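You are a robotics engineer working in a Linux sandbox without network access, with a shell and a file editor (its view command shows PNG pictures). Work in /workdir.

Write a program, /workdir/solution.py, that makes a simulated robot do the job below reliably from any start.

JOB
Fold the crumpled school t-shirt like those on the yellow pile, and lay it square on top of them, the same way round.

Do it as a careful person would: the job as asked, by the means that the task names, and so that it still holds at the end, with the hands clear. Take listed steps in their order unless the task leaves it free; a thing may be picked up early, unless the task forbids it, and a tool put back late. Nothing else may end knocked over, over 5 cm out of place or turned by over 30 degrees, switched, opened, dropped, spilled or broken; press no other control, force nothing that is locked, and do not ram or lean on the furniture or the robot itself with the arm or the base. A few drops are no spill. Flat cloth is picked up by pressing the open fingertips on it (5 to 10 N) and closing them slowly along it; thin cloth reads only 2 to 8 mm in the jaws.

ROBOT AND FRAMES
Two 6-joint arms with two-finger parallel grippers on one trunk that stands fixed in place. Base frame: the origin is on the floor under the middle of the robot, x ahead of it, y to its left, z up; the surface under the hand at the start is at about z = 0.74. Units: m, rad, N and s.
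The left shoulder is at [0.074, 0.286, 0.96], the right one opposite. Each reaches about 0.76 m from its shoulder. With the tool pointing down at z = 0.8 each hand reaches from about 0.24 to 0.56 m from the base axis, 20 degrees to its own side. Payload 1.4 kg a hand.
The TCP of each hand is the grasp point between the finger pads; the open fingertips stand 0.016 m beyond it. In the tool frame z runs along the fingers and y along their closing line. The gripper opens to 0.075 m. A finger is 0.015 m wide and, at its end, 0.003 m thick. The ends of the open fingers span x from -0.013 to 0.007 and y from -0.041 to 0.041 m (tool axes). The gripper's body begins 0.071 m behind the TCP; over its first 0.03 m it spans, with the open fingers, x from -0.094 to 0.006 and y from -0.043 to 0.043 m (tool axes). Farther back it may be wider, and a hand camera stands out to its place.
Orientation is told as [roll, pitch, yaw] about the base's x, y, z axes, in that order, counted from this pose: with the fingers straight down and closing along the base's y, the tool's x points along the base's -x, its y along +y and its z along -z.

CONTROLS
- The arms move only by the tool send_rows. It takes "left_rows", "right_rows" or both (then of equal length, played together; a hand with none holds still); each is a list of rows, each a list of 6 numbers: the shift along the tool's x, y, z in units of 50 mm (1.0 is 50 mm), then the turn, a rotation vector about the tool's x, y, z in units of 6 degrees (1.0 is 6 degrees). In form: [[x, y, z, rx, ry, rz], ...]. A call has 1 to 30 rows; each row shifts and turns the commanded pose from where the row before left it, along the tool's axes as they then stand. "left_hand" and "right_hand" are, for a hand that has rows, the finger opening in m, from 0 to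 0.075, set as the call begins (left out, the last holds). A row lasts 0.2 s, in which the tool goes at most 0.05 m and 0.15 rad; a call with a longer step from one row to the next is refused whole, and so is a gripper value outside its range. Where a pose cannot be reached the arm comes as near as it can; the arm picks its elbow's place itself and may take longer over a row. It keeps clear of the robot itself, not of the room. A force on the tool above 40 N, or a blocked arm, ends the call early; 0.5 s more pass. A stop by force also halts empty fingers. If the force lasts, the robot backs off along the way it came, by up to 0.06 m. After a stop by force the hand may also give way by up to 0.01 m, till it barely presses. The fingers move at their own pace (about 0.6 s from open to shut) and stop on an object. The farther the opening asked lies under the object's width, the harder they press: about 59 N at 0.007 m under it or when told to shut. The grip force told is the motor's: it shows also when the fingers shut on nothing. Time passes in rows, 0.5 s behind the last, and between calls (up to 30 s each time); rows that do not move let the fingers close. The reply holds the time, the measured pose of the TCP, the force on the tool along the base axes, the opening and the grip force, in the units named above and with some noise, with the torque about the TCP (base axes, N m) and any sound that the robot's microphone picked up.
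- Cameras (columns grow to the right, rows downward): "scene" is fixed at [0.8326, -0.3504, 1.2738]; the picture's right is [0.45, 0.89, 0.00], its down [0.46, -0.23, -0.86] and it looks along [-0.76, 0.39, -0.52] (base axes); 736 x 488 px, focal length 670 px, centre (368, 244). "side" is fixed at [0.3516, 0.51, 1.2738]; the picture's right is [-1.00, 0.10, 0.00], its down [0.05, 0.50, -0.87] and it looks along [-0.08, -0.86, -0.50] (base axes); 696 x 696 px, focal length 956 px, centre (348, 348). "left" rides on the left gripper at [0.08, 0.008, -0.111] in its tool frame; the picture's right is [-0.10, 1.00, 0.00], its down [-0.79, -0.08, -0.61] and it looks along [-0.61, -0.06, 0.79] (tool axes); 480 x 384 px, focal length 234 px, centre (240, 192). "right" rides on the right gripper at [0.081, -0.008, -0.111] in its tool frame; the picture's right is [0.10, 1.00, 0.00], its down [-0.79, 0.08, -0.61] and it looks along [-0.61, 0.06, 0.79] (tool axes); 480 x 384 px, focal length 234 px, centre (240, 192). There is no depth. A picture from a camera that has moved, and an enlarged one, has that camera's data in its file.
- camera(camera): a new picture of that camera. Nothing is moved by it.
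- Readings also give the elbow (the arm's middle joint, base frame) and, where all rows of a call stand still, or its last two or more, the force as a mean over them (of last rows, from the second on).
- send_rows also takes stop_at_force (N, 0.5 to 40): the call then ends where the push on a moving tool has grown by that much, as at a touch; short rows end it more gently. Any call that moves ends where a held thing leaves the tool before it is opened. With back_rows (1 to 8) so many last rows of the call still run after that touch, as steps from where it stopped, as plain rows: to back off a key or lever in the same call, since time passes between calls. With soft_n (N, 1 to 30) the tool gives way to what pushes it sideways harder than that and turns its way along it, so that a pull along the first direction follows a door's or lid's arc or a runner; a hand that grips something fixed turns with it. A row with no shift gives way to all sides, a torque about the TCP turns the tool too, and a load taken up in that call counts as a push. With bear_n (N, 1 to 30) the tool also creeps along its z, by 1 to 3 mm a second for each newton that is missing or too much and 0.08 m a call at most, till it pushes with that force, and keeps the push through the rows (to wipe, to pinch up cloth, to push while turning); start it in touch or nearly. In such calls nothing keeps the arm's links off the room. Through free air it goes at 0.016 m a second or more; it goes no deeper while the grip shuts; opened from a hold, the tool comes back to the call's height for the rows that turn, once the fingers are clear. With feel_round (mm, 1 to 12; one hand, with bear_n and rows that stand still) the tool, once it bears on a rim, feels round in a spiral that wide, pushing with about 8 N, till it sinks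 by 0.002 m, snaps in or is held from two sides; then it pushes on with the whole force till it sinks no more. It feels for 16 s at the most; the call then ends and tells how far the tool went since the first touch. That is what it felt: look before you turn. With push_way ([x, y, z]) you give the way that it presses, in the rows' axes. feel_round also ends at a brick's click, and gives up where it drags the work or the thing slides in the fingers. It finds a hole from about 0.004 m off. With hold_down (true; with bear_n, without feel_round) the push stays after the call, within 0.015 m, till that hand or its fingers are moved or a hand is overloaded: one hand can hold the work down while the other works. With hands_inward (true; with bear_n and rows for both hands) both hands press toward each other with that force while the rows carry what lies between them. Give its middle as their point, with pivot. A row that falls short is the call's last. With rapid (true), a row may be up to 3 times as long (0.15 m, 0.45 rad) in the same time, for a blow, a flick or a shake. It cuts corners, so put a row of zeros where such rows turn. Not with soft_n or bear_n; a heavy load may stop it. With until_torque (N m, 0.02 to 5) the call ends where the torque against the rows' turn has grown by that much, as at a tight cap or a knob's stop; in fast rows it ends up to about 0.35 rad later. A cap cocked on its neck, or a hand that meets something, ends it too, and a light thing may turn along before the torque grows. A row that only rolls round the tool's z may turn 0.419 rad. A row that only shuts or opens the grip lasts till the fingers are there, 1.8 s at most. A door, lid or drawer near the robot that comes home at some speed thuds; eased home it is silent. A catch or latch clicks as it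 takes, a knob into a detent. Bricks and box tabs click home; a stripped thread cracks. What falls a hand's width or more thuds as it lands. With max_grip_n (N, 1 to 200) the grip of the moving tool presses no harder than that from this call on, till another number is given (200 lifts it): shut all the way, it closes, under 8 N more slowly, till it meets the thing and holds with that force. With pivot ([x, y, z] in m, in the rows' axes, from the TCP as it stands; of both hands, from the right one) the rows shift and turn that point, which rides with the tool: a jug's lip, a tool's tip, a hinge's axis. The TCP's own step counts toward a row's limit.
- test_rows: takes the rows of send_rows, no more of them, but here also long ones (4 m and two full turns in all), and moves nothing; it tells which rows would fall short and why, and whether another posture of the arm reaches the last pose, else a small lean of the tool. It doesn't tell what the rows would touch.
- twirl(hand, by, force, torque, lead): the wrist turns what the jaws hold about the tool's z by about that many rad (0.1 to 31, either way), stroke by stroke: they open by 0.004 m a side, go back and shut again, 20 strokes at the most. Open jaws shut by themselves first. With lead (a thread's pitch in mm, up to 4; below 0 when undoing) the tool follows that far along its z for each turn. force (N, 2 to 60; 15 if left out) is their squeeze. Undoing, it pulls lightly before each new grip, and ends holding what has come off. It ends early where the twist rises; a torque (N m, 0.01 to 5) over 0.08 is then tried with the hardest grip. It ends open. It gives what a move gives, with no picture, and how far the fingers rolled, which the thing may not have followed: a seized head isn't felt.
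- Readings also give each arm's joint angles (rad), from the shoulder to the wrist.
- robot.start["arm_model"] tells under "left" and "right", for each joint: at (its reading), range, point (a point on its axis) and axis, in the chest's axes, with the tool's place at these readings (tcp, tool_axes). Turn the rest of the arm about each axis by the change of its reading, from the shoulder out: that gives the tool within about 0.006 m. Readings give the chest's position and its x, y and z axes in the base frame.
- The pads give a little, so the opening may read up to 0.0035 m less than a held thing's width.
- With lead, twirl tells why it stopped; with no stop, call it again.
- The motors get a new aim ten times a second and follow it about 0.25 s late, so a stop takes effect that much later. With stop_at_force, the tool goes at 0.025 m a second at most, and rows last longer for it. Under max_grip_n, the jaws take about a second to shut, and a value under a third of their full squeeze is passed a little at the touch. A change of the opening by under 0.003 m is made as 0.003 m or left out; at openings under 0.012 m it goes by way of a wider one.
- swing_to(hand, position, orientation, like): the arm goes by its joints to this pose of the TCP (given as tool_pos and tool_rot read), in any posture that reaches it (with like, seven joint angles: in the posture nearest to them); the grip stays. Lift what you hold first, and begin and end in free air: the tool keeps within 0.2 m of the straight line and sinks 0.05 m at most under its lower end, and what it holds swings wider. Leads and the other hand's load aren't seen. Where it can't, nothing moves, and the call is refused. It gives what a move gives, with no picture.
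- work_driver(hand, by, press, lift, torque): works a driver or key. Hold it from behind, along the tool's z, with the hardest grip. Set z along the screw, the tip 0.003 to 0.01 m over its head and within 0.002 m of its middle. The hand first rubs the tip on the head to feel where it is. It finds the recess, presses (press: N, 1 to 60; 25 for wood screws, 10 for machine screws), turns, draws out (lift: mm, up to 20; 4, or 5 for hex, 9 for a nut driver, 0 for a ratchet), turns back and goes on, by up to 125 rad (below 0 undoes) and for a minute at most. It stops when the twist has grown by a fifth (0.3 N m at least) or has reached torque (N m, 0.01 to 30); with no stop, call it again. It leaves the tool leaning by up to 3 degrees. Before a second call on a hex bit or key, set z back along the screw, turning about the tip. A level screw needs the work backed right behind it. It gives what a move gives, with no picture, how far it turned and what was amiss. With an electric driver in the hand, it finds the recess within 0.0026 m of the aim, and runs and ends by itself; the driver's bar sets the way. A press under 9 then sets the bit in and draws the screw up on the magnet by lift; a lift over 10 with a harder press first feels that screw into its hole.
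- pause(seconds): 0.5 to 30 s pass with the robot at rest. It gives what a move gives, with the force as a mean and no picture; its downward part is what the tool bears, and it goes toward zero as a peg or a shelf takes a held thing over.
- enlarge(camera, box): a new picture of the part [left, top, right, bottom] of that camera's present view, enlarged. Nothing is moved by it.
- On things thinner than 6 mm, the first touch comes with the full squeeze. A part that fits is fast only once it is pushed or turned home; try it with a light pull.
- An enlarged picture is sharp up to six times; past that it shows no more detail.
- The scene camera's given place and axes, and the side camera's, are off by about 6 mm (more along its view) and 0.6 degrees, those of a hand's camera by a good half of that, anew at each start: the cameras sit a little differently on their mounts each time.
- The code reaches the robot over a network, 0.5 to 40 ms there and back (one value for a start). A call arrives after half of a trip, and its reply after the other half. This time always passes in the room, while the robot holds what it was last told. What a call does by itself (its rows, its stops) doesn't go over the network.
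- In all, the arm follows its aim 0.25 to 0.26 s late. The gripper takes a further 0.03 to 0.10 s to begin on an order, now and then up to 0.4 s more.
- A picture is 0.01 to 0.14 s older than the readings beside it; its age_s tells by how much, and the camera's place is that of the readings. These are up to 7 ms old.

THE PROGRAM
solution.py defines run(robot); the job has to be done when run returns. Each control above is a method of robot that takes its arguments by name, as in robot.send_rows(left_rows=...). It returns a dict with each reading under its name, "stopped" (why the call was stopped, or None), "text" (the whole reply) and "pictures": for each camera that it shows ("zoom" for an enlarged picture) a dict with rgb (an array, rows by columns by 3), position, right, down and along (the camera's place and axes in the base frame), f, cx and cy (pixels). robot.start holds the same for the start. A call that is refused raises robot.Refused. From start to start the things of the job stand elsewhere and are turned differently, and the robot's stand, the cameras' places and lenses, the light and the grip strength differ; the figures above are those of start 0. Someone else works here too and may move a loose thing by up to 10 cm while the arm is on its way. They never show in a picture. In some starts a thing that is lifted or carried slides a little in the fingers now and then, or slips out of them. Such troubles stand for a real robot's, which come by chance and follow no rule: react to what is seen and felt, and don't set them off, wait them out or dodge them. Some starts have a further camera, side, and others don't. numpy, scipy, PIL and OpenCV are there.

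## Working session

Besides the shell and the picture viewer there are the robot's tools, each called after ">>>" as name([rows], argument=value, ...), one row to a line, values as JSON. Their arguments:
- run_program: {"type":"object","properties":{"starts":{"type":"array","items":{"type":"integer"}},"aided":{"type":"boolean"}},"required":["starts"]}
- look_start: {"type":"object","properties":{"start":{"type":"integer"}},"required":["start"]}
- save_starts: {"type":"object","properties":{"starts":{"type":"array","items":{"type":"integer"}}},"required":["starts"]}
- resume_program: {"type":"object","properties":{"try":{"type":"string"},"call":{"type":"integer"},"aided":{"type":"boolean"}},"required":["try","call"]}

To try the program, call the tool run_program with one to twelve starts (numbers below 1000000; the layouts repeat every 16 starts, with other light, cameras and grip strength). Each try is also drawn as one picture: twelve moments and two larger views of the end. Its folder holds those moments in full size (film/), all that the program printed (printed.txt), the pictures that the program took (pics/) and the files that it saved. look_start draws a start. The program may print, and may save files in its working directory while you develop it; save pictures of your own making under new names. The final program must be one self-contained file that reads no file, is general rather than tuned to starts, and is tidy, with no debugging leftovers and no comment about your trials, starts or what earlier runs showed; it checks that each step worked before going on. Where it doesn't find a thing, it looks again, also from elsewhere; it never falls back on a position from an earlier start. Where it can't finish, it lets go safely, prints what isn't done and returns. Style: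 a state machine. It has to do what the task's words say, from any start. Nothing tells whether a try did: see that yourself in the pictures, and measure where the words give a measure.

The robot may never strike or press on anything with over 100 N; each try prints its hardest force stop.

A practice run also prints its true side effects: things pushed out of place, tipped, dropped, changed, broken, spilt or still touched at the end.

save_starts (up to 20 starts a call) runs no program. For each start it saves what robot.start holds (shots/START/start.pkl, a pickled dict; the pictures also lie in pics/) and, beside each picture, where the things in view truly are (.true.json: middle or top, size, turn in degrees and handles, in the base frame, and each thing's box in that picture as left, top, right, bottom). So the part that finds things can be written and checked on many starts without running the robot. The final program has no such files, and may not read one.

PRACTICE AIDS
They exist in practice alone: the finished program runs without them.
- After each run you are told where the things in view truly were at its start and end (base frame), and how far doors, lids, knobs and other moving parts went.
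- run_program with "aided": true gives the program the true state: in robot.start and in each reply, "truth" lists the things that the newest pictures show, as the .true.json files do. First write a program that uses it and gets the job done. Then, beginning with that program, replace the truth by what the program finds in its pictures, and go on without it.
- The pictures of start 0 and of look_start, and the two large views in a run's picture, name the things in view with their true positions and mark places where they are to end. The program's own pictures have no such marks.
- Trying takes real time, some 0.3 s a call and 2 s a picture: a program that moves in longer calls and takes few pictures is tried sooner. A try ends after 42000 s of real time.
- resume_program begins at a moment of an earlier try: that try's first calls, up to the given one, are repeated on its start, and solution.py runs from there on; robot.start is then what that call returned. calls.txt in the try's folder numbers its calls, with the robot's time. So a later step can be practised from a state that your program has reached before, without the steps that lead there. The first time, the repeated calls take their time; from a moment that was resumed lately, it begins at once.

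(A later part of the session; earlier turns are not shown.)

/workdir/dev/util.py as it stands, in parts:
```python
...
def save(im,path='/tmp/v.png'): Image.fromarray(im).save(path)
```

View /workdir/runs/033_start69/film.png

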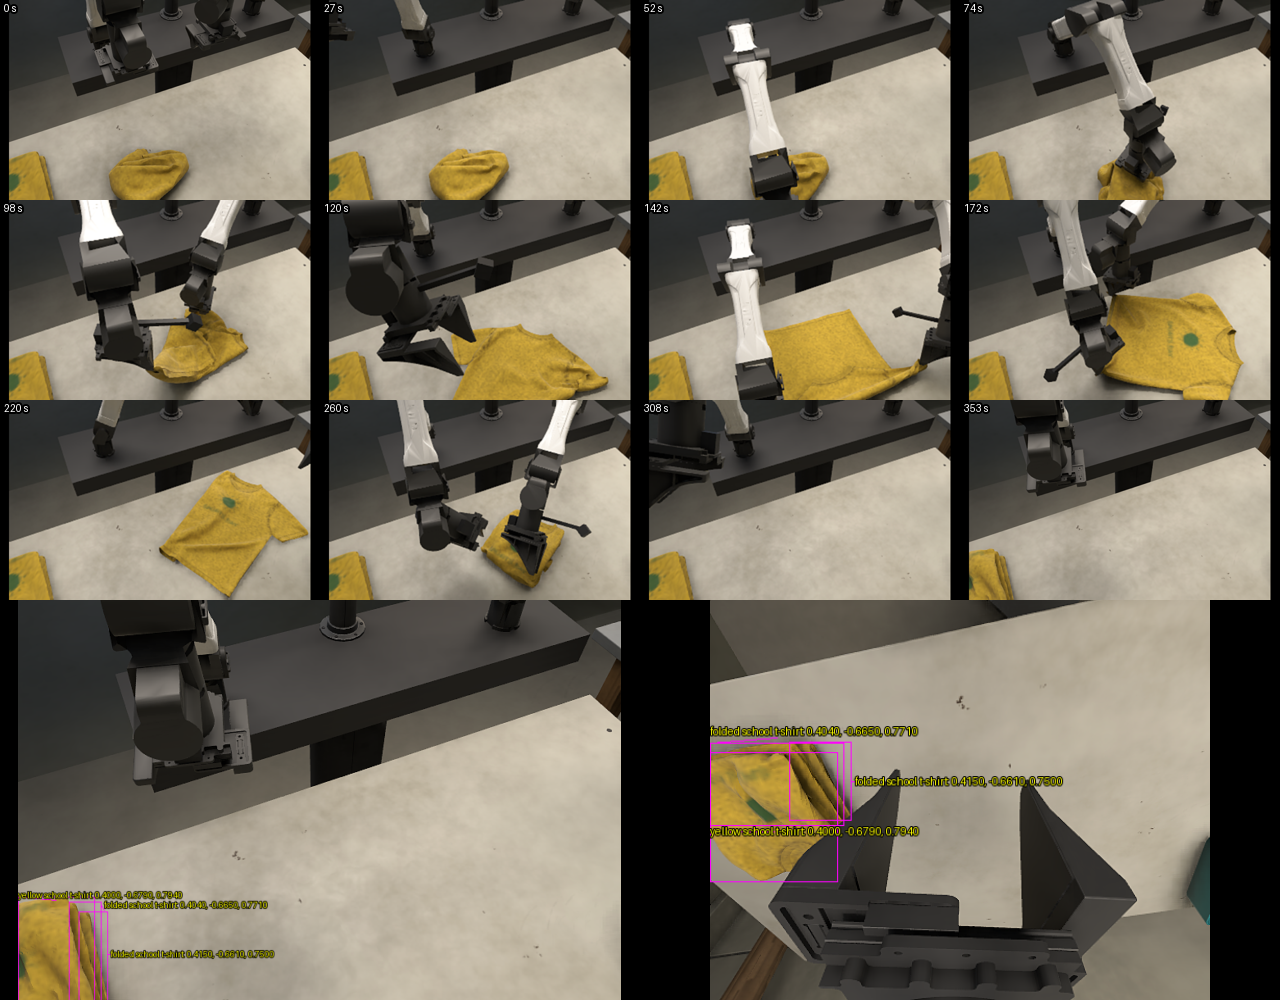

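View /workdir/runs/033_start75/film.png

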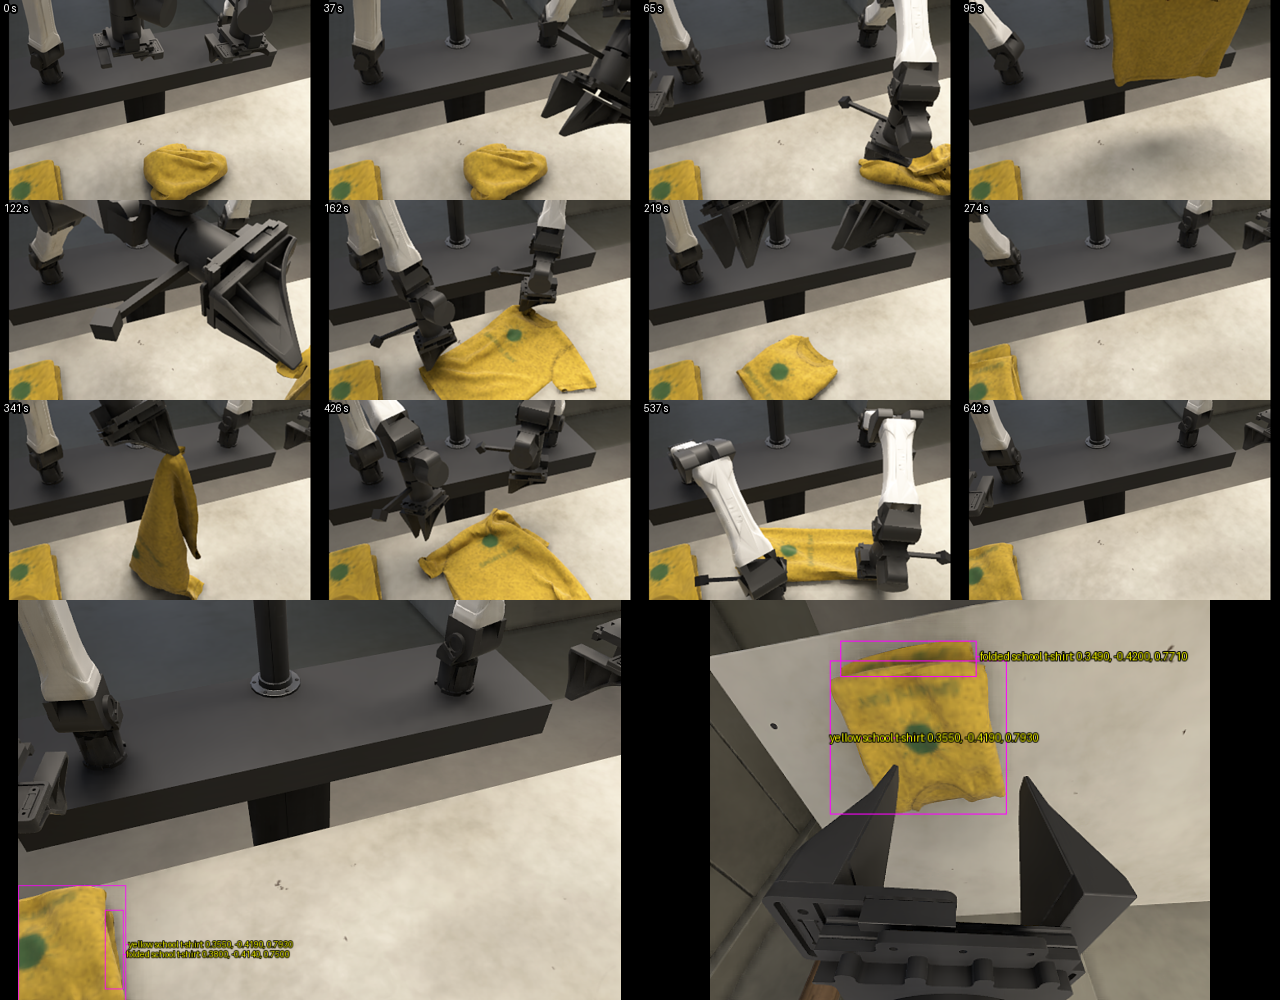

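View /workdir/runs/033_start76/film.png

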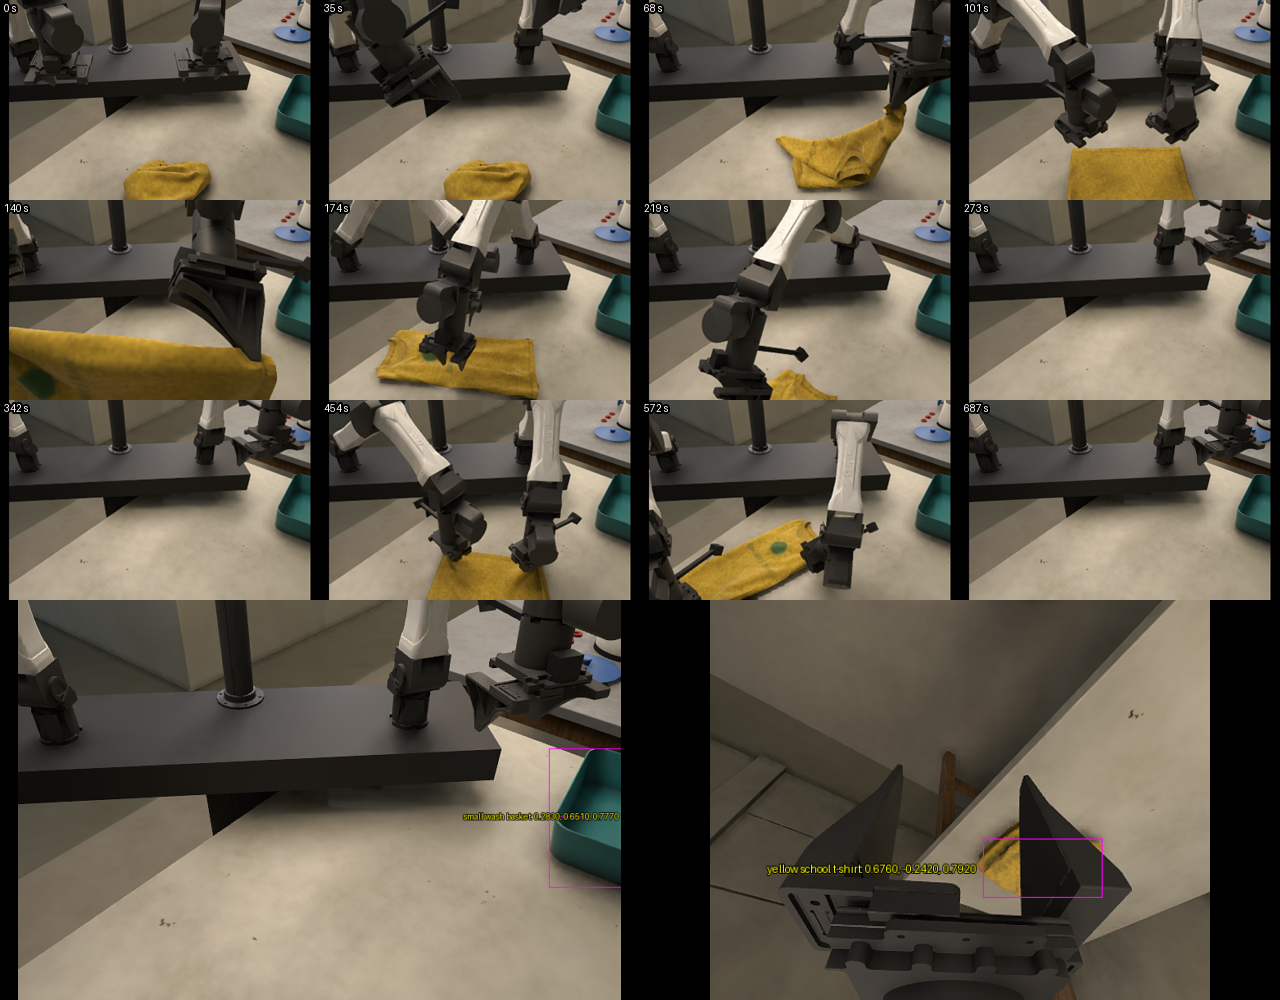

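```bash
cd /workdir; python - <<'E'
from PIL import Image
ims=[Image.open(f'runs/033_start{n}/film.png').crop((0,600,1280,1000)) for n in (70,71,72,73,74)]
W=Image.new('RGB',(1280,400*5))
for i,im in enumerate(ims): W.paste(im,(0,400*i))
W.save('/tmp/v.png')
E
cat dev/src/50_job.py
```

```text
# ---------------------------------------------------------------- the job

# Postures for the first look round: radius, outward swing, height, lean and spin of the tool.
SURVEY = [(0.20, -35, 1.02, 0, 0), (0.30, -35, 0.98, 0, 60), (0.25, -25, 1.08, 20, 0), (0.42, -10, 0.95, 0, -80),
          (0.42, 20, 0.90, 25, 0), (0.33, 40, 0.98, 0, 0), (0.22, 35, 1.02, 0, 0)]
# How far from the hem the hands hold the crease of a side.
CREASE = np.array([0.025, 0.375])
# Ways of the fingertips as (distance, height). Any two corners: from the middle of the place where the shirt is to lie.
CORNER_LAY = np.array([(-0.2, 0.48), (-0.2, 0.39), (-0.14, 0.31), (0.16, 0.08), (0.2, 0.04), (0.2, 0.03)])
# The hem: towards the collar, from where the hem is to lie.
HEM_LAY = np.array([(0.41, 0.49), (0.40, 0.42), (0.37, 0.36), (0.07, 0.08), (0.01, 0.04)])
# The creases of the sides: outwards, from where the first is to lie and from where the second is pinched.
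FIRST_TUCK = np.array([(-0.37, 0.38), (-0.345, 0.32), (-0.14, 0.13), (-0.075, 0.05), (-0.035, 0.027), (0.0, 0.018)])
SECOND_TUCK = np.array([(-0.02, 0.03), (-0.075, 0.11), (-0.15, 0.168), (-0.118, 0.155), (-0.09, 0.095), (-0.075, 0.045),
                        (-0.045, 0.026), (-0.015, 0.018)])
# The middle crease: towards the collar, from where it is pinched.
ROLL = np.array([(0.015, 0.035), (0.07, 0.1), (0.13, 0.124), (0.05, 0.124), (-0.05, 0.115), (-0.125, 0.09),
                 (-0.165, 0.05), (-0.19, 0.022)])
ROLL_TILT = 0.4
# The packet's fold on its way onto the pile: share of the way, height over the pile, the swerve that swings a packet
# from off a corner into line, share of the tool's turn, and its tilt.
DRAG = np.array([(-0.05, 0.005, 0, 0, 0), (-0.03, 0.05, 0, 0, 0), (0.25, 0.065, 0.06, 0, 0),
                 (0.5, 0.065, 0.125, 0.2, 0.1), (0.72, 0.065, 0.1, 0.6, 0.2), (0.88, 0.038, 0.05, 0.9, 0.5),
                 (1, 0.018, 0, 1, 0.6)])
# The job is given up after so many seconds of the robot's time or the computer's, or after so many steps.
ROBOT_TIME, REAL_TIME, STEP_LIMIT = 1000, 22500, 150


def crease_routes(profile, side, offset, upper):
    """Routes for both ends of a side's crease in the shirt's frame, with the upper hand at the shoulder."""
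    profile = (np.array(profile, float) + (offset, 0)) * (side, 1)
    return {hand: np.insert(profile, 0, along, 1) for hand, along in zip((OTHER[upper], upper), CREASE)}


def part(routes, first, last=None):
    return {hand: route[first:last] for hand, route in routes.items()}


def leans_of(grasps):
    return {hand: yaw_and_lean(R)[1] for hand, (_, R) in grasps.items()}


def least_cost(choice):
    return choice[1]


class Job:
    """The state machine: each state is a method that returns the next one, or None at the end."""

    def __init__(self, robot):
        self.hands = Hands(robot)
        self.table = self.free = self.things = self.room = self.pile = None
        self.views = self.cloth = self.frame = self.packet = self.badge = self.ends = self.corners = None
        self.lead, self.side, self.lay_sign, self.span, self.by_hem = 'left', 1, 1, 0.0, False
        self.folds, self.tries, self.stacking, self.offsets = 0, collections.Counter(), False, []
        self.undone = 'the shirt is not folded'

    def attempt(self, name, most):
        """Count a try of a step; whether it may still be made before the shirt is shaken out anew."""
        self.tries[name] += 1
        return self.tries[name] <= most

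    def pinch(self, grasps, **options):
        self.hands.pinch(grasps, self.cloth.centre, **options)

    # ---- looking

    def survey(self):
        """Look all round, fit the arms' errors, and find the table, the pile and the shirt."""
        hands, views = self.hands, []
        for radius, swing, height, lean, spin in SURVEY + np.array([0, 10, 0, 0, 0]) * self.tries['survey']:
            goals = {}
            for hand, side in SIDE.items():
                out = heading(np.radians(swing * side))
                R = posed(np.radians((swing + spin) * side), out * np.radians(lean))
                goals[hand] = inverse(hand, at(shoulder_axis(hand)[:2] + radius * out, height), R)[0]
            hands.travel(goals, hold=2)
            views += map(hands.view, SIDE)
        for hand, arm in hands.arms.items():
            own = [view for view in views if view.lens.hand == hand]
            arm.white = table_white(own)
            for view in own:
                view.classify(arm.white)
        hands.bundle = Bundle(hands.arms, views)
        self.table, bare = find_table(views, hands.bundle.agreed)
        self.free, self.things = find_room(self.table, bare, Map(views, ROOM).cloth)
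        self.pile = find_pile(views, self.table)
        for blob in cloth_patches(views, self.table):
            if self.pile is None:
                points = spread_over(ROOM, grown(blob, 15))
                self.pile = find_pile(views + hands.look(points, [nearer_hand(points.mean(0))], least=3), self.table)
        if self.pile is None:
            raise Setback('no pile is in sight')
        self.see_pile()
        self.trace('flat site', round(self.flat_site(0.3)[0], 2))  # DEV
        if self.flat_site(0.3)[0] > 1.8:
            self.room = None
            raise Setback('too little of the table is in reach of both hands')
        self.cloth = self.shirt_in(views, ROOM)
        self.keep('survey', self.cloth.chart, lines=[(self.pile.corners(), (255, 0, 0)), (ROOM.outline(self.room > 0), (0, 0, 255))])  # DEV
        self.see_shirt(points_in(self.cloth.outline))
        return self.take_stock

    def view_pile(self):
        points = at(points_in(self.pile.corners(), 0.06), self.pile.top)
        return self.hands.look(points, [nearer_hand(self.pile.origin)], least=3)

    def note_pile(self, views):
        """Take over the pile's place from these views; whether they show it well, and about where it was."""
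        old = self.pile
        new = find_stack(views, at(old.place(old.badge), old.top))
        self.trace('pile', *((new.origin, new.way, new.top, new.length, new.width, new.badge, new.fullness) if new else ()))  # DEV
        whole = new is not None and new.fullness > 0.93 and old.width - 0.02 < new.width < new.length < COLLAR[0] / 1.6
        if whole:
            self.pile = new
        self.room = depth_in(self.free & ~ROOM.fill(self.pile.corners(0.035)), ROOM)
        relief = np.where(ROOM.fill(self.pile.corners(0.02)), self.pile.top, TABLE)
        relief[grown(self.things, 10) & ~ROOM.fill(self.pile.corners(0.2))] = TABLE + 0.11
        for arm in self.hands.arms.values():
            arm.relief = relief
        return whole and np.abs(new.corners() - old.corners()).max() < 0.04

    def see_pile(self):
        """Measure the pile from near by, and once more if it is not where it was."""
        if not self.note_pile(self.view_pile()):
            self.note_pile(self.view_pile())

    def shirt_in(self, views, grid):
        """The largest patch of cloth on the table beside the pile."""
        self.views, views = views, list(map(copy.copy, views))
        for view in views:
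            view.clear = view.clear & ~view.cover([self.pile.block(TABLE, 0.008)])
        chart = Map(views, grid)
        chart.cloth &= ROOM.sample(self.table, grid.xy) > 0.5
        blobs = chart.blobs()
        if not blobs:
            raise Setback('the shirt is not where it was')
        return Cloth(chart, blobs[0])

    def see_shirt(self, expected, hands=tuple(SIDE), least=1):
        """Look at the points where the shirt should be, and then at whatever of its outline is still unseen."""
        grid = around(expected.mean(0), max(0.42, np.ptp(expected, axis=0).max() / 2 + 0.1))
        views = self.hands.look(expected, hands, least=least)
        self.cloth = self.shirt_in(views, grid)
        for _ in range(2):
            unseen = grown(self.cloth.mask, 4) & ~self.cloth.chart.seen & ~grid.fill(self.pile.corners(0.04))
            if unseen.sum() < 30 or any(arm.holding for arm in self.hands.arms.values()):
                break
            views += self.hands.look(spread_over(grid, grown(unseen, 12), 40), hands, rounds=1)
            self.cloth = self.shirt_in(views, grid)

    def see_packet(self, frame):
        """Look at the packet from at least two sides, with the hands that are near it."""
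        hands = [hand for hand in SIDE if np.linalg.norm(frame.origin - shoulder_axis(hand)[:2]) < 0.75] or list(SIDE)
        self.see_shirt(points_in(frame.place(box((-0.12, 0.12), (-0.1, 0.1)))), hands, 2)

    def take_stock(self):
        """Tell from the shirt's shape how far the work has got, and choose the next step."""
        cloth, pile = self.cloth, self.pile
        badge = cloth.badge(0.012 if self.folds > 1 else 0.004)
        if self.folds > 1 and badge is not None:
            self.packet = packet = Packet(cloth.grid, cloth.mask, badge, TABLE + 0.02)
            self.trace('packet', packet.origin, packet.way, np.array([packet.length, packet.width, packet.fullness, packet.overhang]), packet.badge, badge[2])  # DEV
            self.keep('packet', cloth.chart, [badge], cloth.mask, [(packet.corners(), (255, 0, 0))])  # DEV
            neat = packet.fullness > 0.94 and packet.overhang < 0.022 and abs(packet.badge[1]) < 0.017
            if neat and abs(packet.width - pile.width - 0.005) < 0.027:
                if self.folds > 2 and abs(packet.length - pile.length - 0.008) < 0.027:
                    return self.stage
                if abs(packet.length - COLLAR[0]) < 0.035 and self.attempt('roll', 3):
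                    return self.roll
        if self.folds and badge is not None:
            halves = [match(cloth, HALF_FOLDED * (1, side)) + (side,) for side in (1, -1)]
            fit, self.frame, self.side = max(halves, key=rating)
            self.trace('half', round(fit, 3), self.side, self.frame.origin, self.frame.way, self.frame.local(badge))  # DEV
            if fit > 0.91 and self.attempt('second side', 3):
                return self.second_side
        fit, self.frame = match(cloth, FLAT)
        body_fit, body = match(cloth, BODY)
        self.trace('stock', round(fit, 3), round(body_fit, 3), self.frame.origin, self.frame.way, badge is not None and self.frame.local(badge))  # DEV
        self.keep('stock', cloth.chart, [], cloth.mask, [(self.frame.place(FLAT), (0, 255, 0)), (body.place(BODY), (255, 0, 0))])  # DEV
        if fit > max(body_fit, 0.89 if self.folds else 0.8):
            return self.judge_lay(fit, badge is not None)
        if self.folds:
            return self.take_tip
        if self.by_hem and body_fit > 0.78 and self.attempt('hem', 5):
            self.frame = settle(self.frame, cloth, RIM[RIM[:, 0] > 0.1])[0]
            return self.turn_over if badge is None else self.take_sleeves
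        held = [] if self.ends is None else cloth.held_corners(self.ends)
        body, misses = settle(body, cloth, RIM[LOWER])
        self.frame = body if body_fit > 0.7 and np.percentile(np.abs(misses), 80) < 0.011 else cloth.find_hem(held)
        if self.frame is not None and self.attempt('hem', 5):
            return self.take_hem
        twisted = cloth.area < 0.056
        self.corners = held if twisted else held and cloth.likely_sleeves(held)
        if not (self.corners and self.attempt('corners', 4)):
            return self.take_tip
        return self.take_corner if twisted else self.take_corners

    def judge_lay(self, fit, face_up):
        """The next step for a shirt that lies about flat: to fold it, to turn it over, or to lay one end anew."""
        self.frame, misses = settle(self.frame, self.cloth, RIM)
        top, hem = (np.percentile(np.abs(misses[end]), 80) for end in (~LOWER, LOWER))
        self.trace('lay', self.frame.origin, self.frame.way, np.array([top, hem]), (misses[::3] * 1000).round())  # DEV
        allowed = 0.014 + 0.003 * self.tries['hem']
        if face_up and max(top, hem) < allowed and fit > 0.85 and self.attempt('first side', 3):
            return self.first_side
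        if not self.attempt('hem', 5):
            return self.take_tip
        if top < 0.03 and not face_up:
            return self.turn_over
        return self.take_sleeves if hem > top and self.by_hem else self.take_hem

    # ---- opening the shirt out

    def trail_site(self, lead):
        """The effort, frame and route for drawing the shirt out behind one hand."""
        route, ends = [(-0.22, 0, 0.56), (-0.1, 0, 0.47), (0.27, 0, 0.2)], [(-0.2, 0, 0), (-0.05, 0, 0)]
        plan = {lead: route + ends, OTHER[lead]: ends}
        sites = find_sites(self.room, box((-0.2, 0.3), (-0.08, 0.08)),
                           lambda place: sum(strain(*item).sum(1) for item in place(plan).items()),
                           SIDE[lead] * np.radians(np.arange(-30, 151, 15)))
        sites = [(cost + 0.03 * (bearing(site.way) - SIDE[lead]) ** 2, site) for cost, site in sites]
        effort, site = min(sites, key=rating)
        return effort, site, site.above(route)

    def pinch_one(self, places):
        """Pinch one of these places of the outline with one hand, which then leads: a pointed one, easy to draw out."""
        cloth, options = self.cloth, []
        for hand in SIDE:
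            effort = self.trail_site(hand)[0]
            for index in places:
                grasps, cost = self.hands.choose({hand: cloth.grip_at(index, 0.025)})
                options.append((effort + cloth.bluntness[index] + 0.05 * cost, hand, grasps))
        _, self.lead, grasps = min(options, key=rating)
        self.pinch(grasps)

    def take_tip(self):
        """Pinch up the most pointed place of the outline."""
        self.pinch_one(np.r_[np.argsort(self.cloth.bluntness)[:150:6], 0:len(self.cloth.outline):40])
        return self.start_afresh

    def start_afresh(self):
        """Forget all progress: the shirt is in one hand, by any place."""
        self.folds, self.lay_sign, self.ends, self.stacking = 0, 1, None, False
        self.undone = 'the shirt is not folded'
        self.tries.clear()
        return self.trail

    def trail(self):
        """Let the shirt hang from one hand and draw it out on the table, so that its lowest corner lies free."""
        hands, lead = self.hands, self.lead
        site, route = self.trail_site(lead)[1:]
        here = hands[lead].tip
        lift = [at(here, max(here[2], TABLE + 0.25)), at((here + route[0]) / 2, TABLE + 0.5)]
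        hands.carry({lead: [*lift, *route]}, firm=0)
        self.see_shirt(points_in(site.place(box((-0.24, 0.08), (-0.08, 0.08)))), [OTHER[lead]])
        corner = self.cloth.grip_at(self.cloth.tip_towards(-site.way))
        self.trace('trail', lead, site.origin, site.way, 'tip', site.local(corner[0]))  # DEV
        self.keep('trail', self.cloth.chart, [corner[0]], self.cloth.mask)  # DEV
        self.tries['trail'] += 1
        grasps = hands.choose({OTHER[lead]: corner})[0]
        if self.tries['trail'] > 1 and grasps:
            self.pinch(grasps)
< truncated lines 265-346 >
...                for mirror in np.array([(1, 1), (1, -1)])]
        grasps, side = self.corner_grasps(corners, 3 * frame.way[0])
        self.ends, self.folds = None, 0
        self.pinch(grasps)
        self.span = np.linalg.norm(grasps['left'][0] - grasps['right'][0])
        return side

    def take_sleeves(self):
        """Pinch both sleeves, to lay the shirt down with the same face up."""
        self.lay_sign = self.take_pair(SLEEVE, (0.3, 1))
        return self.spread

    def turn_over(self):
        """Pinch both sleeves, to lay the shirt down the other way, with the other face up."""
        self.lay_sign = -self.take_pair(SLEEVE, (0.3, 1))
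        return self.spread

    def take_hem(self):
        """Pinch both corners of the hem."""
        self.side = self.take_pair(HEM, (-1, 1))
        return self.lay_flat

    def flat_site(self, span):
        """The effort, frame and routes for laying the shirt down from its hem, such that a crease will be in reach."""
        plan = abreast(HEM_LAY, span)
        creases = [crease_routes([(0, 0)], side, 0.09, upper) for side in (1, -1) for upper in SIDE]

        def effort(place):
            return route_strain(place(plan)) + np.min([crease_strain(place(ends)) for ends in creases], 0)

        cost, site = find_sites(self.room, SHIRT, effort, uncrossed(plan))[0]
        return cost, site, site.routes(plan)

    def lay_flat(self):
        """Hold the shirt up by its hem, and draw it down with the collar trailing."""
        hands = self.hands
        self.frame, routes = self.flat_site(self.side * min(self.span, 0.3))[1:]
        self.trace('lay site', self.frame.origin, self.frame.way)  # DEV
        hands.hang({hand: route[0] for hand, route in routes.items()})
        hands.carry(part(routes, 1), firm=0.5, step=0.04, tilts=np.outer([0, 0, 0.3, 0.5], self.frame.way))
        return self.leave(routes, self.frame.place(SHIRT), True)

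    # ---- folding

    def crease_grasps(self, frame, ends, along, **plans):
        """Grasps and their cost for both ends of a crease that runs along a way, with the fingers closing across it."""
        return self.hands.choose({hand: (frame.place(end[0, :2]), along) for hand, end in ends.items()}, 0.25, **plans)

    def middle_crease(self, frame, along, half):
        """The better grasps for rolling the crease across a strip, their cost, and the side that the left hand has."""
        onwards = [(at(ROLL[index, 0] * frame.way, ROLL[index, 1]), tilt * frame.way)
                   for index, tilt in ((2, 0), (-1, ROLL_TILT))]
        options = []
        for side in (1, -1):
            ends = abreast([(along, 0)], 2 * half * side)
            options.append(self.crease_grasps(frame, ends, across(frame.way), onwards=onwards) + (side,))
        return min(options, key=least_cost)

    def strip_sites(self, side, upper):
        """Costs and frames for laying the first crease, such that the other two will be in reach."""
        half, fold = self.pile.width / 2, COLLAR[0] - self.pile.length
        plan = crease_routes(np.r_[FIRST_TUCK, [(0.04, 0.08)]], side, half, upper)

        def effort(place):
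            second = [crease_strain(place(crease_routes([(0, 0)], -side, half, hand))) for hand in SIDE]
            middle = [crease_strain(place(abreast([(fold, 0)], span)), [0.05])
                      + route_strain(place(abreast([(fold + ROLL[-1, 0] - 0.07, 0.1)], span)))
                      for span in (-0.156, 0.156)]
            return route_strain(place(plan)) + np.min(second, 0) + np.min(middle, 0)

        sites = []
        for cost, site in find_sites(self.room, HALF_FOLDED[::5] * (1, -side), effort, uncrossed(plan))[:7]:
            second = min(self.crease_grasps(site, crease_routes([(0, 0)], -side, half, hand), site.way)[1]
                         for hand in SIDE)
            middle = self.middle_crease(site, fold, half - 0.014)[1]
            sites.append((3 * cost + min(second, 20) + min(middle, 20) + 0.3 * abs(site.angle_to(self.pile)), site))
        return sorted(sites, key=rating)

    def first_side(self):
        """Hang the shirt from the crease of one side, and lay it down with that side beneath."""
        hands, frame, half, options = self.hands, self.frame, self.pile.width / 2, []
        for side, upper in itertools.product((1, -1), SIDE):
            ends = crease_routes([(-0.003, 0)], side, half, upper)
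            if SIDE[upper] * frame.way[1] > -0.3 and self.crease_grasps(frame, ends, frame.way)[1] < 12:
                for effort, site in self.strip_sites(side, upper)[:2]:
                    routes = site.routes(crease_routes(FIRST_TUCK, side, half, upper))
                    grasps, cost = self.crease_grasps(frame, ends, frame.way, turning=frame.angle_to(site),
                                                      goals={hand: route[-1] for hand, route in routes.items()})
                    steep = sum(max(np.linalg.norm(lean) - 0.5, 0) for lean in leans_of(grasps or {}).values())
                    options.append((cost + effort + 15 * steep, side, site, routes, grasps))
        self.trace('first', [(round(o[0], 1), o[1], o[2].origin, round(np.degrees(bearing(o[2].way)))) for o in options])  # DEV
        if not options:
            return self.take_hem
        _, side, site, routes, grasps = min(options, key=rating)
        self.trace('  grasps', grasps and [(h, g[0], np.r_[yaw_and_lean(g[1])]) for h, g in grasps.items()])  # DEV
        self.pinch(grasps, least=0.0023)
        self.folds, self.ends = 1, None
        hands.hang({hand: route[0] for hand, route in routes.items()})
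        hands.lay_crease(part(routes, 1), side * across(site.way))
        self.see_shirt(points_in(site.place(HALF_FOLDED * (1, -side))))
        return self.take_stock

    def second_side(self):
        """Pinch the other crease, lift it till its side hangs, and lay it back with that side beneath."""
        hands, side, wanted = self.hands, self.side, self.pile.width - 0.002
        frame = settle(self.frame, self.cloth, (RIM * (1, side))[RIM[:, 1] > -0.06])[0]
        edge = frame.local(self.cloth.outline) * (1, -side)
        edge = edge[(edge[:, 0] > 0.07) & (edge[:, 0] < 0.37) & (edge[:, 1] > 0)]
        first = np.polyval(np.polyfit(*edge.T, 1), CREASE)
        ends = np.c_[CREASE, side * (np.clip(2 * first[1], wanted, wanted + 0.012) - 0.008 - first)]
        self.trace('second', frame.origin, frame.way, first, ends[:, 1])  # DEV
        self.keep('first', self.cloth.chart, frame.place(ends), self.cloth.mask, [(frame.place(SHIRT), (0, 255, 0))])  # DEV
        grasps = min((self.crease_grasps(frame, dict(zip(order, ends[:, None])), frame.way)
                      for order in itertools.permutations(SIDE)), key=least_cost)[0]
        self.trace('tuck', grasps and [(h, g[0], np.r_[yaw_and_lean(g[1])]) for h, g in grasps.items()])  # DEV
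        self.pinch(grasps)
        self.folds, out = 2, side * across(frame.way)
        routes = {hand: at(spot + SECOND_TUCK[:, :1] * out, TABLE + SECOND_TUCK[:, 1])
                  for hand, (spot, _) in grasps.items()}
        hands.carry(part(routes, 0, 3), firm=2, step=0.045)
        hands.lay_crease(part(routes, 3), out)
        self.see_shirt(points_in(frame.place(box((0, COLLAR[0]), (-0.1, 0.1)))))
        return self.take_stock

    def roll(self):
        """Pinch the middle crease, and draw it low over the hem, so that the lower half rolls beneath the upper."""
        hands, strip = self.hands, self.packet
        length, half = self.pile.length + 0.008, strip.width / 2 - 0.014
        crease = strip.moved((strip.length / 2 - length, 0))
        grasps, _, side = self.middle_crease(crease, 0, half)
        self.trace('roll', grasps and [(h, g[0], np.r_[yaw_and_lean(g[1])]) for h, g in grasps.items()])  # DEV
        self.pinch(grasps, opening=0.045, top=0.04)
        self.folds, routes = 3, crease.routes(abreast(ROLL, side * (2 * half + 0.004)))
        leans = leans_of(grasps)
        hands.carry(part(routes, 0, 5), firm=6, leans=leans, step=0.045)
        hands.lay_crease(part(routes, 5), -strip.way, ROLL_TILT, leans)
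        self.see_pile()
        self.see_packet(crease.moved((ROLL[-1, 0] + length / 2, 0)))
        return self.take_stock

    # ---- stacking

    def stage(self):
        """Slide the packet round the pile until it lies in its berth."""
        self.undone = 'the folded shirt is not on the pile'
        badge = at(self.pile.place(self.pile.badge), self.pile.top)
        seen = find_badge(self.views, badge, 0.12)
        if seen is not None and np.linalg.norm((seen - badge)[:2]) > 0.025:
            self.see_pile()
        berth, allowed = find_berth(self.pile, self.packet), 0.012 + 0.005 * self.tries['stage']
        along, sideways = berth.local(self.packet.origin)
        in_line = abs(sideways) < allowed and abs(berth.angle_to(self.packet)) < 6 * allowed
        if in_line and -0.002 - 0.4 * allowed < along < 0.05:
            return self.stack if self.attempt('stack', 3) else self.take_tip
        if not self.attempt('stage', 7):
            return self.take_tip
        self.see_packet(self.hands.shove(way_round(self.pile, self.packet, berth), TABLE, 7))
        return self.take_stock

    def stack(self):
        """Take the packet by the middle of its fold, and draw it up onto the pile."""
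        hands, packet, pile = self.hands, self.packet, self.pile
        hand, (shares, heights, swerves, turns, tilts) = nearer_hand(pile.origin), DRAG.T
        spot, goal = packet.place((0.004 - packet.length / 2, 0)), pile.place((0.012 - packet.length / 2, 0))
        way = np.c_[shares * np.linalg.norm(goal - spot), swerves * pile.angle_to(find_berth(pile, packet))]
        route = at(Frame(spot, goal - spot).place(way), pile.top + heights)
        swing = packet.angle_to(pile)
        grasps = hands.choose({hand: (spot, across(packet.way))}, 0.5, {hand: route[-1]}, swing)[0]
        self.trace('stack', hand, grasps and np.r_[yaw_and_lean(grasps[hand][1])], spot, goal)  # DEV
        self.pinch(grasps, top=0.04)
        self.stacking, self.offsets = True, []
        # Close to the robot's shelf there is room for the nearly shut fingers, but only upright.
        gaps = shelf_distance(route[:, :2])
        tilts, firm = np.minimum(tilts, np.maximum(12 * (gaps - 0.035), -0.3)), 4 if gaps.min() > 0.07 else None
        hands.carry({hand: route}, turns * swing, np.outer(tilts, pile.way), firm, leans_of(grasps), step=0.032)
        hands.stay([hand], grip={hand: 0.025}, touching=True)
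        hands.rise([hand], pile.top + 0.11, firm=firm)
        return self.square_up

    def square_up(self):
        """See how the packet lies on the pile; slide it square if it is not, and take it off again if it is spoilt."""
        views = self.view_pile()
        self.badge = find_badge(views, at(self.pile.place(self.packet.badge), self.pile.top + 0.015), 0.12)
        if self.badge is None or self.badge[2] < self.pile.top + 0.008:
            if self.attempt('look', 1):
                return self.square_up
            self.stacking = False
            raise Setback('the shirt does not show on the pile')
        pile, packet, missed = locate_on_pile(views, self.pile, self.packet, self.badge)
        shift, askew = packet.local(pile.place((0.004, 0))), packet.angle_to(pile)
        error = np.linalg.norm(shift) + 0.11 * abs(askew)
        self.offsets.append(np.r_[shift, 0.11 * askew])
        self.trace('on pile', self.badge, 'pile', pile.origin, round(self.pile.angle_to(pile), 3), 'shift', shift, round(askew, 3), round(error, 3), 'missed', round(missed, 3))  # DEV
        self.keep('stacked', Map(views, around(pile.origin, 0.24), pile.top + 0.008), lines=[(pile.corners(), (255, 0, 0)), (packet.corners(), (0, 0, 255))])  # DEV
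        if error > 0.014 + 0.003 * self.tries['square'] and missed < 0.25 and self.attempt('square', 4):
            overshot = any(before @ after < 0 for before, after in zip(self.offsets, self.offsets[1:]))
            shift, askew = (0.8 * shift, 0.8 * askew) if overshot else beyond(shift, askew)
            frames = [packet.moved(share * shift, share * askew) for share in np.linspace(0, 1, 4)]
            self.hands.shove(frames, pile.top + 0.006, 3.5)
            return self.square_up
        if error > 0.03 or missed > 0.16:
            self.undone = 'the shirt does not lie neatly on the pile'
            return self.take_back
        self.undone = None
        return None

    def take_back(self):
        """Pinch the spoilt packet at its badge, to lift it off the pile."""
        self.lead, spot = nearer_hand(self.badge), self.badge[:2]
        grasps = self.hands.choose({self.lead: (spot, self.pile.way)}, 2.0, z=self.pile.top)[0]
        self.hands.pinch(grasps, self.pile.origin, top=0.05, z=self.pile.top + 0.006)
        self.hands.rise([self.lead], TABLE + 0.36)
        return self.start_afresh

    # ---- when something goes wrong

    def recover(self):
        """After a setback: go on with the shirt as it hangs from one hand, or let it go and look for it anew."""
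        hands = self.hands
        hanging = [hand for hand, arm in hands.arms.items() if arm.holding and arm.tip[2] > TABLE + 0.22]
        if hanging:
            self.lead = hanging[0]
            hands.let_go([OTHER[self.lead]], OPEN)
            return self.start_afresh
        hands.let_go(list(SIDE), OPEN)
        if self.room is None:
            return self.survey if self.attempt('survey', 2) else None
        if self.stacking:
            return self.square_up
        self.see_pile()
        self.see_shirt(spread_over(ROOM, self.table & (np.linalg.norm(ROOM.xy, axis=-1) < 0.85)))
        self.see_shirt(points_in(self.cloth.outline))
        return self.take_stock

    def finish(self):
        """Lower whatever is still held, and leave the hands open and clear of everything."""
        hands, low = self.hands, TABLE + 0.13
        hanging = {hand: at(arm.tip, low) for hand, arm in hands.arms.items() if arm.holding and arm.tip[2] > low}
        try:
            if hanging:
                hands.carry(hanging, firm=0)
        finally:
            hands.let_go([hand for hand, arm in hands.arms.items() if arm.width < 0.02], OPEN)
            hands.stand_aside(list(SIDE))


def run(robot):
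    job, began = Job(robot), time.time()
    state = job.survey
    for _ in range(STEP_LIMIT):
        spent = max(job.hands.time / ROBOT_TIME, (time.time() - began) / REAL_TIME)
        if state is None or spent > (1.0 if job.folds else 0.85):
            break
        try:
            state = state()
        except (Setback, ValueError, IndexError, TypeError, cv2.error) as setback:
            print('setback:', setback)
            state = job.recover
    try:
        job.finish()
    except Setback as setback:
        print('setback:', setback)
    print('not done: ' + job.undone if job.undone else 'the shirt lies folded on the pile')
```

View /tmp/v.png

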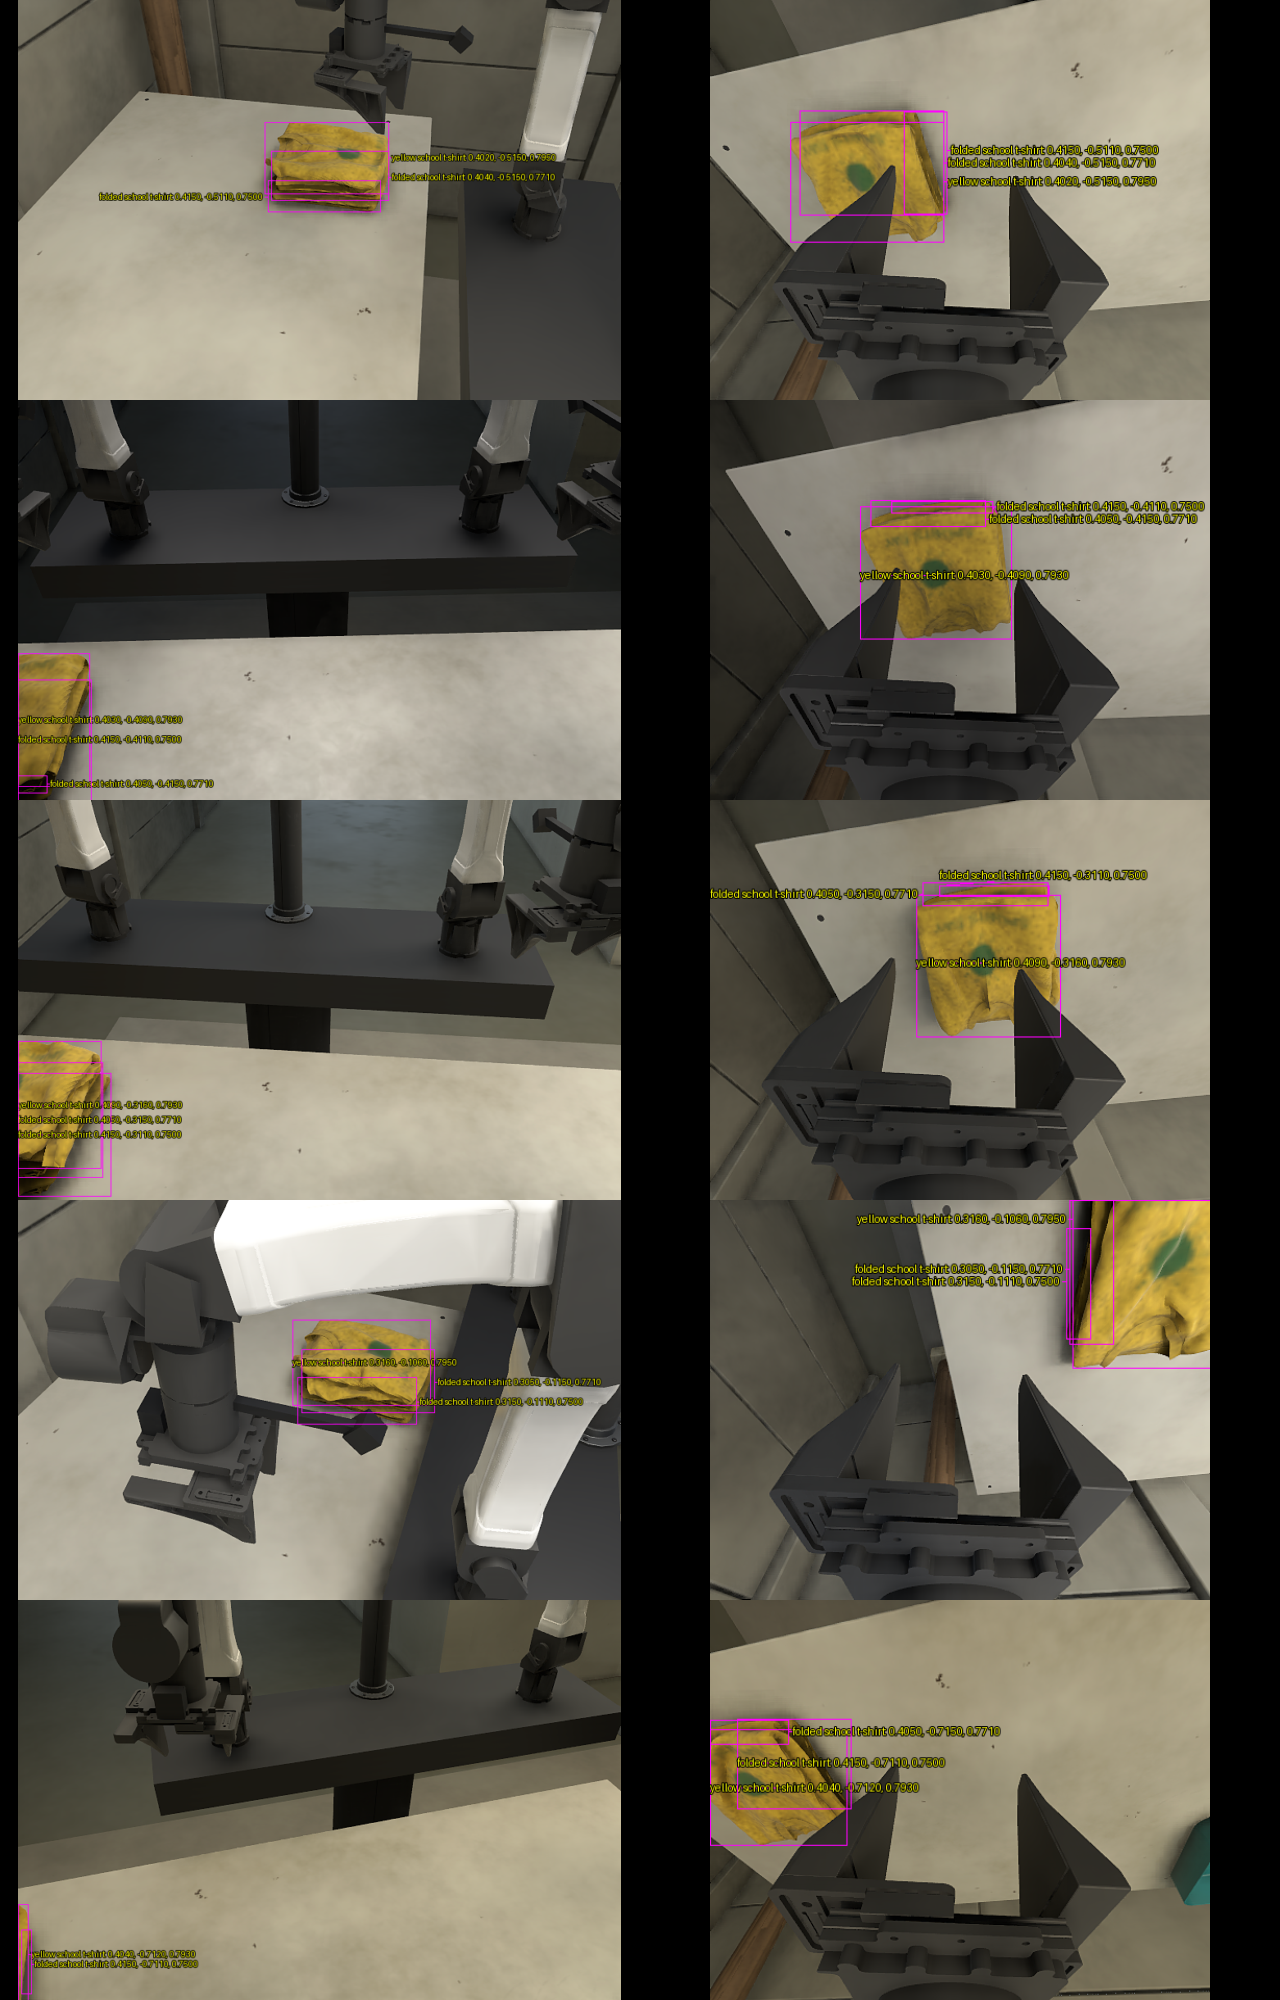

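```bash
cd /workdir; sed -n 258,350p dev/src/50_job.py; for n in 64 65 66 67 69 70 71 72 73 74 75 76; do echo $n $(cat runs/033_start$n/printed.txt | tr '\n' '|'); done; nproc; free -g
```

```text
        corner = self.cloth.grip_at(self.cloth.tip_towards(-site.way))
        self.trace('trail', lead, site.origin, site.way, 'tip', site.local(corner[0]))  # DEV
        self.keep('trail', self.cloth.chart, [corner[0]], self.cloth.mask)  # DEV
        self.tries['trail'] += 1
        grasps = hands.choose({OTHER[lead]: corner})[0]
        if self.tries['trail'] > 1 and grasps:
            self.pinch(grasps)
            return self.try_span
        hands.let_go([lead])
        self.pinch(hands.choose({lead: corner})[0])
        return self.trail

    def try_span(self):
        """Hold the shirt up taut: if the hands are not far apart they have no opposite corners, and one lets go."""
        if self.hold_taut() > 0.405 or self.tries['trail'] > 2:
            return self.lay_down
        self.hands.let_go([OTHER[self.lead]], OPEN)
        self.hands.stand_aside([OTHER[self.lead]])
        return self.trail

    def spread_site(self, span):
        """The frame and routes for laying the shirt down from two corners so far apart."""
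        plan, hem = abreast(CORNER_LAY, self.lay_sign * span), abreast([(-0.14, 0)], self.lay_sign * 0.3)
        footprint = np.array([(0.21, span / 2), (0.24, 0), (0.21, -span / 2), (0, -0.19), (-0.17, -0.16),
                              (-0.17, 0.16), (0, 0.19)])
        site = find_sites(self.room, footprint, lambda place: route_strain(place(plan)) + route_strain(place(hem)),
                          uncrossed(plan))[0][1]
        return site, site.routes(plan)

    def hold_taut(self):
        """Lift the shirt with both hands and draw them apart; returns the length of cloth between them."""
        hands = self.hands
        apart = np.clip(np.linalg.norm(hands['left'].tip - hands['right'].tip), 0.25, 0.43)
        hands.hang({hand: route[0] for hand, route in
                    self.spread_site(0.48)[0].routes(abreast([(-0.17, 0.48)], self.lay_sign * apart)).items()})
        self.span = hands.stretch(0.52) - 0.012
        self.trace('taut', round(self.span, 3))  # DEV
        return self.span

    def spread(self):
        """Hold the shirt up taut by two corners; if they are as close as those of the hem, lay it as by those."""
        self.side = self.lay_sign
        return self.lay_flat if self.hold_taut() < 2 * HEM[1] + 0.005 else self.lay_down

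    def lay_down(self):
        """Draw the shirt down on the table from both hands, with its lowest part trailing."""
        site, routes = self.spread_site(self.span)
        self.trace('spread', round(self.span, 3), site.origin, site.way)  # DEV
        self.hands.carry(routes, firm=0.05)
        return self.leave(routes, site.place(box((-0.2, 0.24), (-self.span / 2 - 0.03, self.span / 2 + 0.03))), False)

    def leave(self, routes, outline, by_hem):
        """Let go at the ends of the routes, and look at the shirt where it should lie."""
        self.ends, self.lay_sign, self.by_hem = np.array([route[-1, :2] for route in routes.values()]), 1, by_hem
        self.hands.let_go(list(SIDE))
        self.see_shirt(points_in(outline))
        return self.take_stock

    def take_corner(self):
        """Pinch one of the corners alone, so that the shirt untwists as it hangs."""
        self.ends, self.tries['trail'] = None, 1
        self.pinch_one(self.corners)
        return self.trail

    def corner_grasps(self, corners, liking=0.0):
        """The best grasps for two places of the outline, farther in if need be; and 1 or -1 for their order."""
        options = []
        for side, depth in itertools.product((1, -1), (0.018, 0.04)):
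            grips = [self.cloth.grip_at(corner, depth) for corner in corners[::side]]
            grasps, cost = self.hands.choose(dict(zip(SIDE, grips)))
            options.append((cost + 500 * depth - liking * side, grasps, side))
        self.trace('corners', [round(o[0], 1) for o in options])  # DEV
        return min(options, key=rating)[1:]

    def take_corners(self):
        """Pinch the two corners that are most likely the sleeves; if they cannot be had together, the first alone."""
        grasps = self.corner_grasps(self.corners)[0]
        if grasps is None:
            self.corners = self.corners[:1]
            return self.take_corner
        self.ends = None
        self.pinch(grasps)
        return self.spread

    def take_pair(self, corner, outwards):
        """Pinch a corner of the pattern and its mirror image; returns the side of the shirt that the left hand has."""
        frame = self.frame
        corners = [self.cloth.tip_towards(outwards * mirror @ frame.axes, frame.place(corner * mirror), 0.06)
                   for mirror in np.array([(1, 1), (1, -1)])]
        grasps, side = self.corner_grasps(corners, 3 * frame.way[0])
        self.ends, self.folds = None, 0
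        self.pinch(grasps)
        self.span = np.linalg.norm(grasps['left'][0] - grasps['right'][0])
64 the shirt lies folded on the pile|
65 the shirt lies folded on the pile|
66 the shirt lies folded on the pile|
67 not done: the shirt is not folded|
69 the shirt lies folded on the pile|
70 the shirt lies folded on the pile|
71 the shirt lies folded on the pile|
72 the shirt lies folded on the pile|
73 the shirt lies folded on the pile|
74 the shirt lies folded on the pile|
75 the shirt lies folded on the pile|
76 the shirt lies folded on the pile|
2
               total        used        free      shared  buff/cache   available
Mem:               3           0           3           0           0           3
Swap:              0           0           0
```

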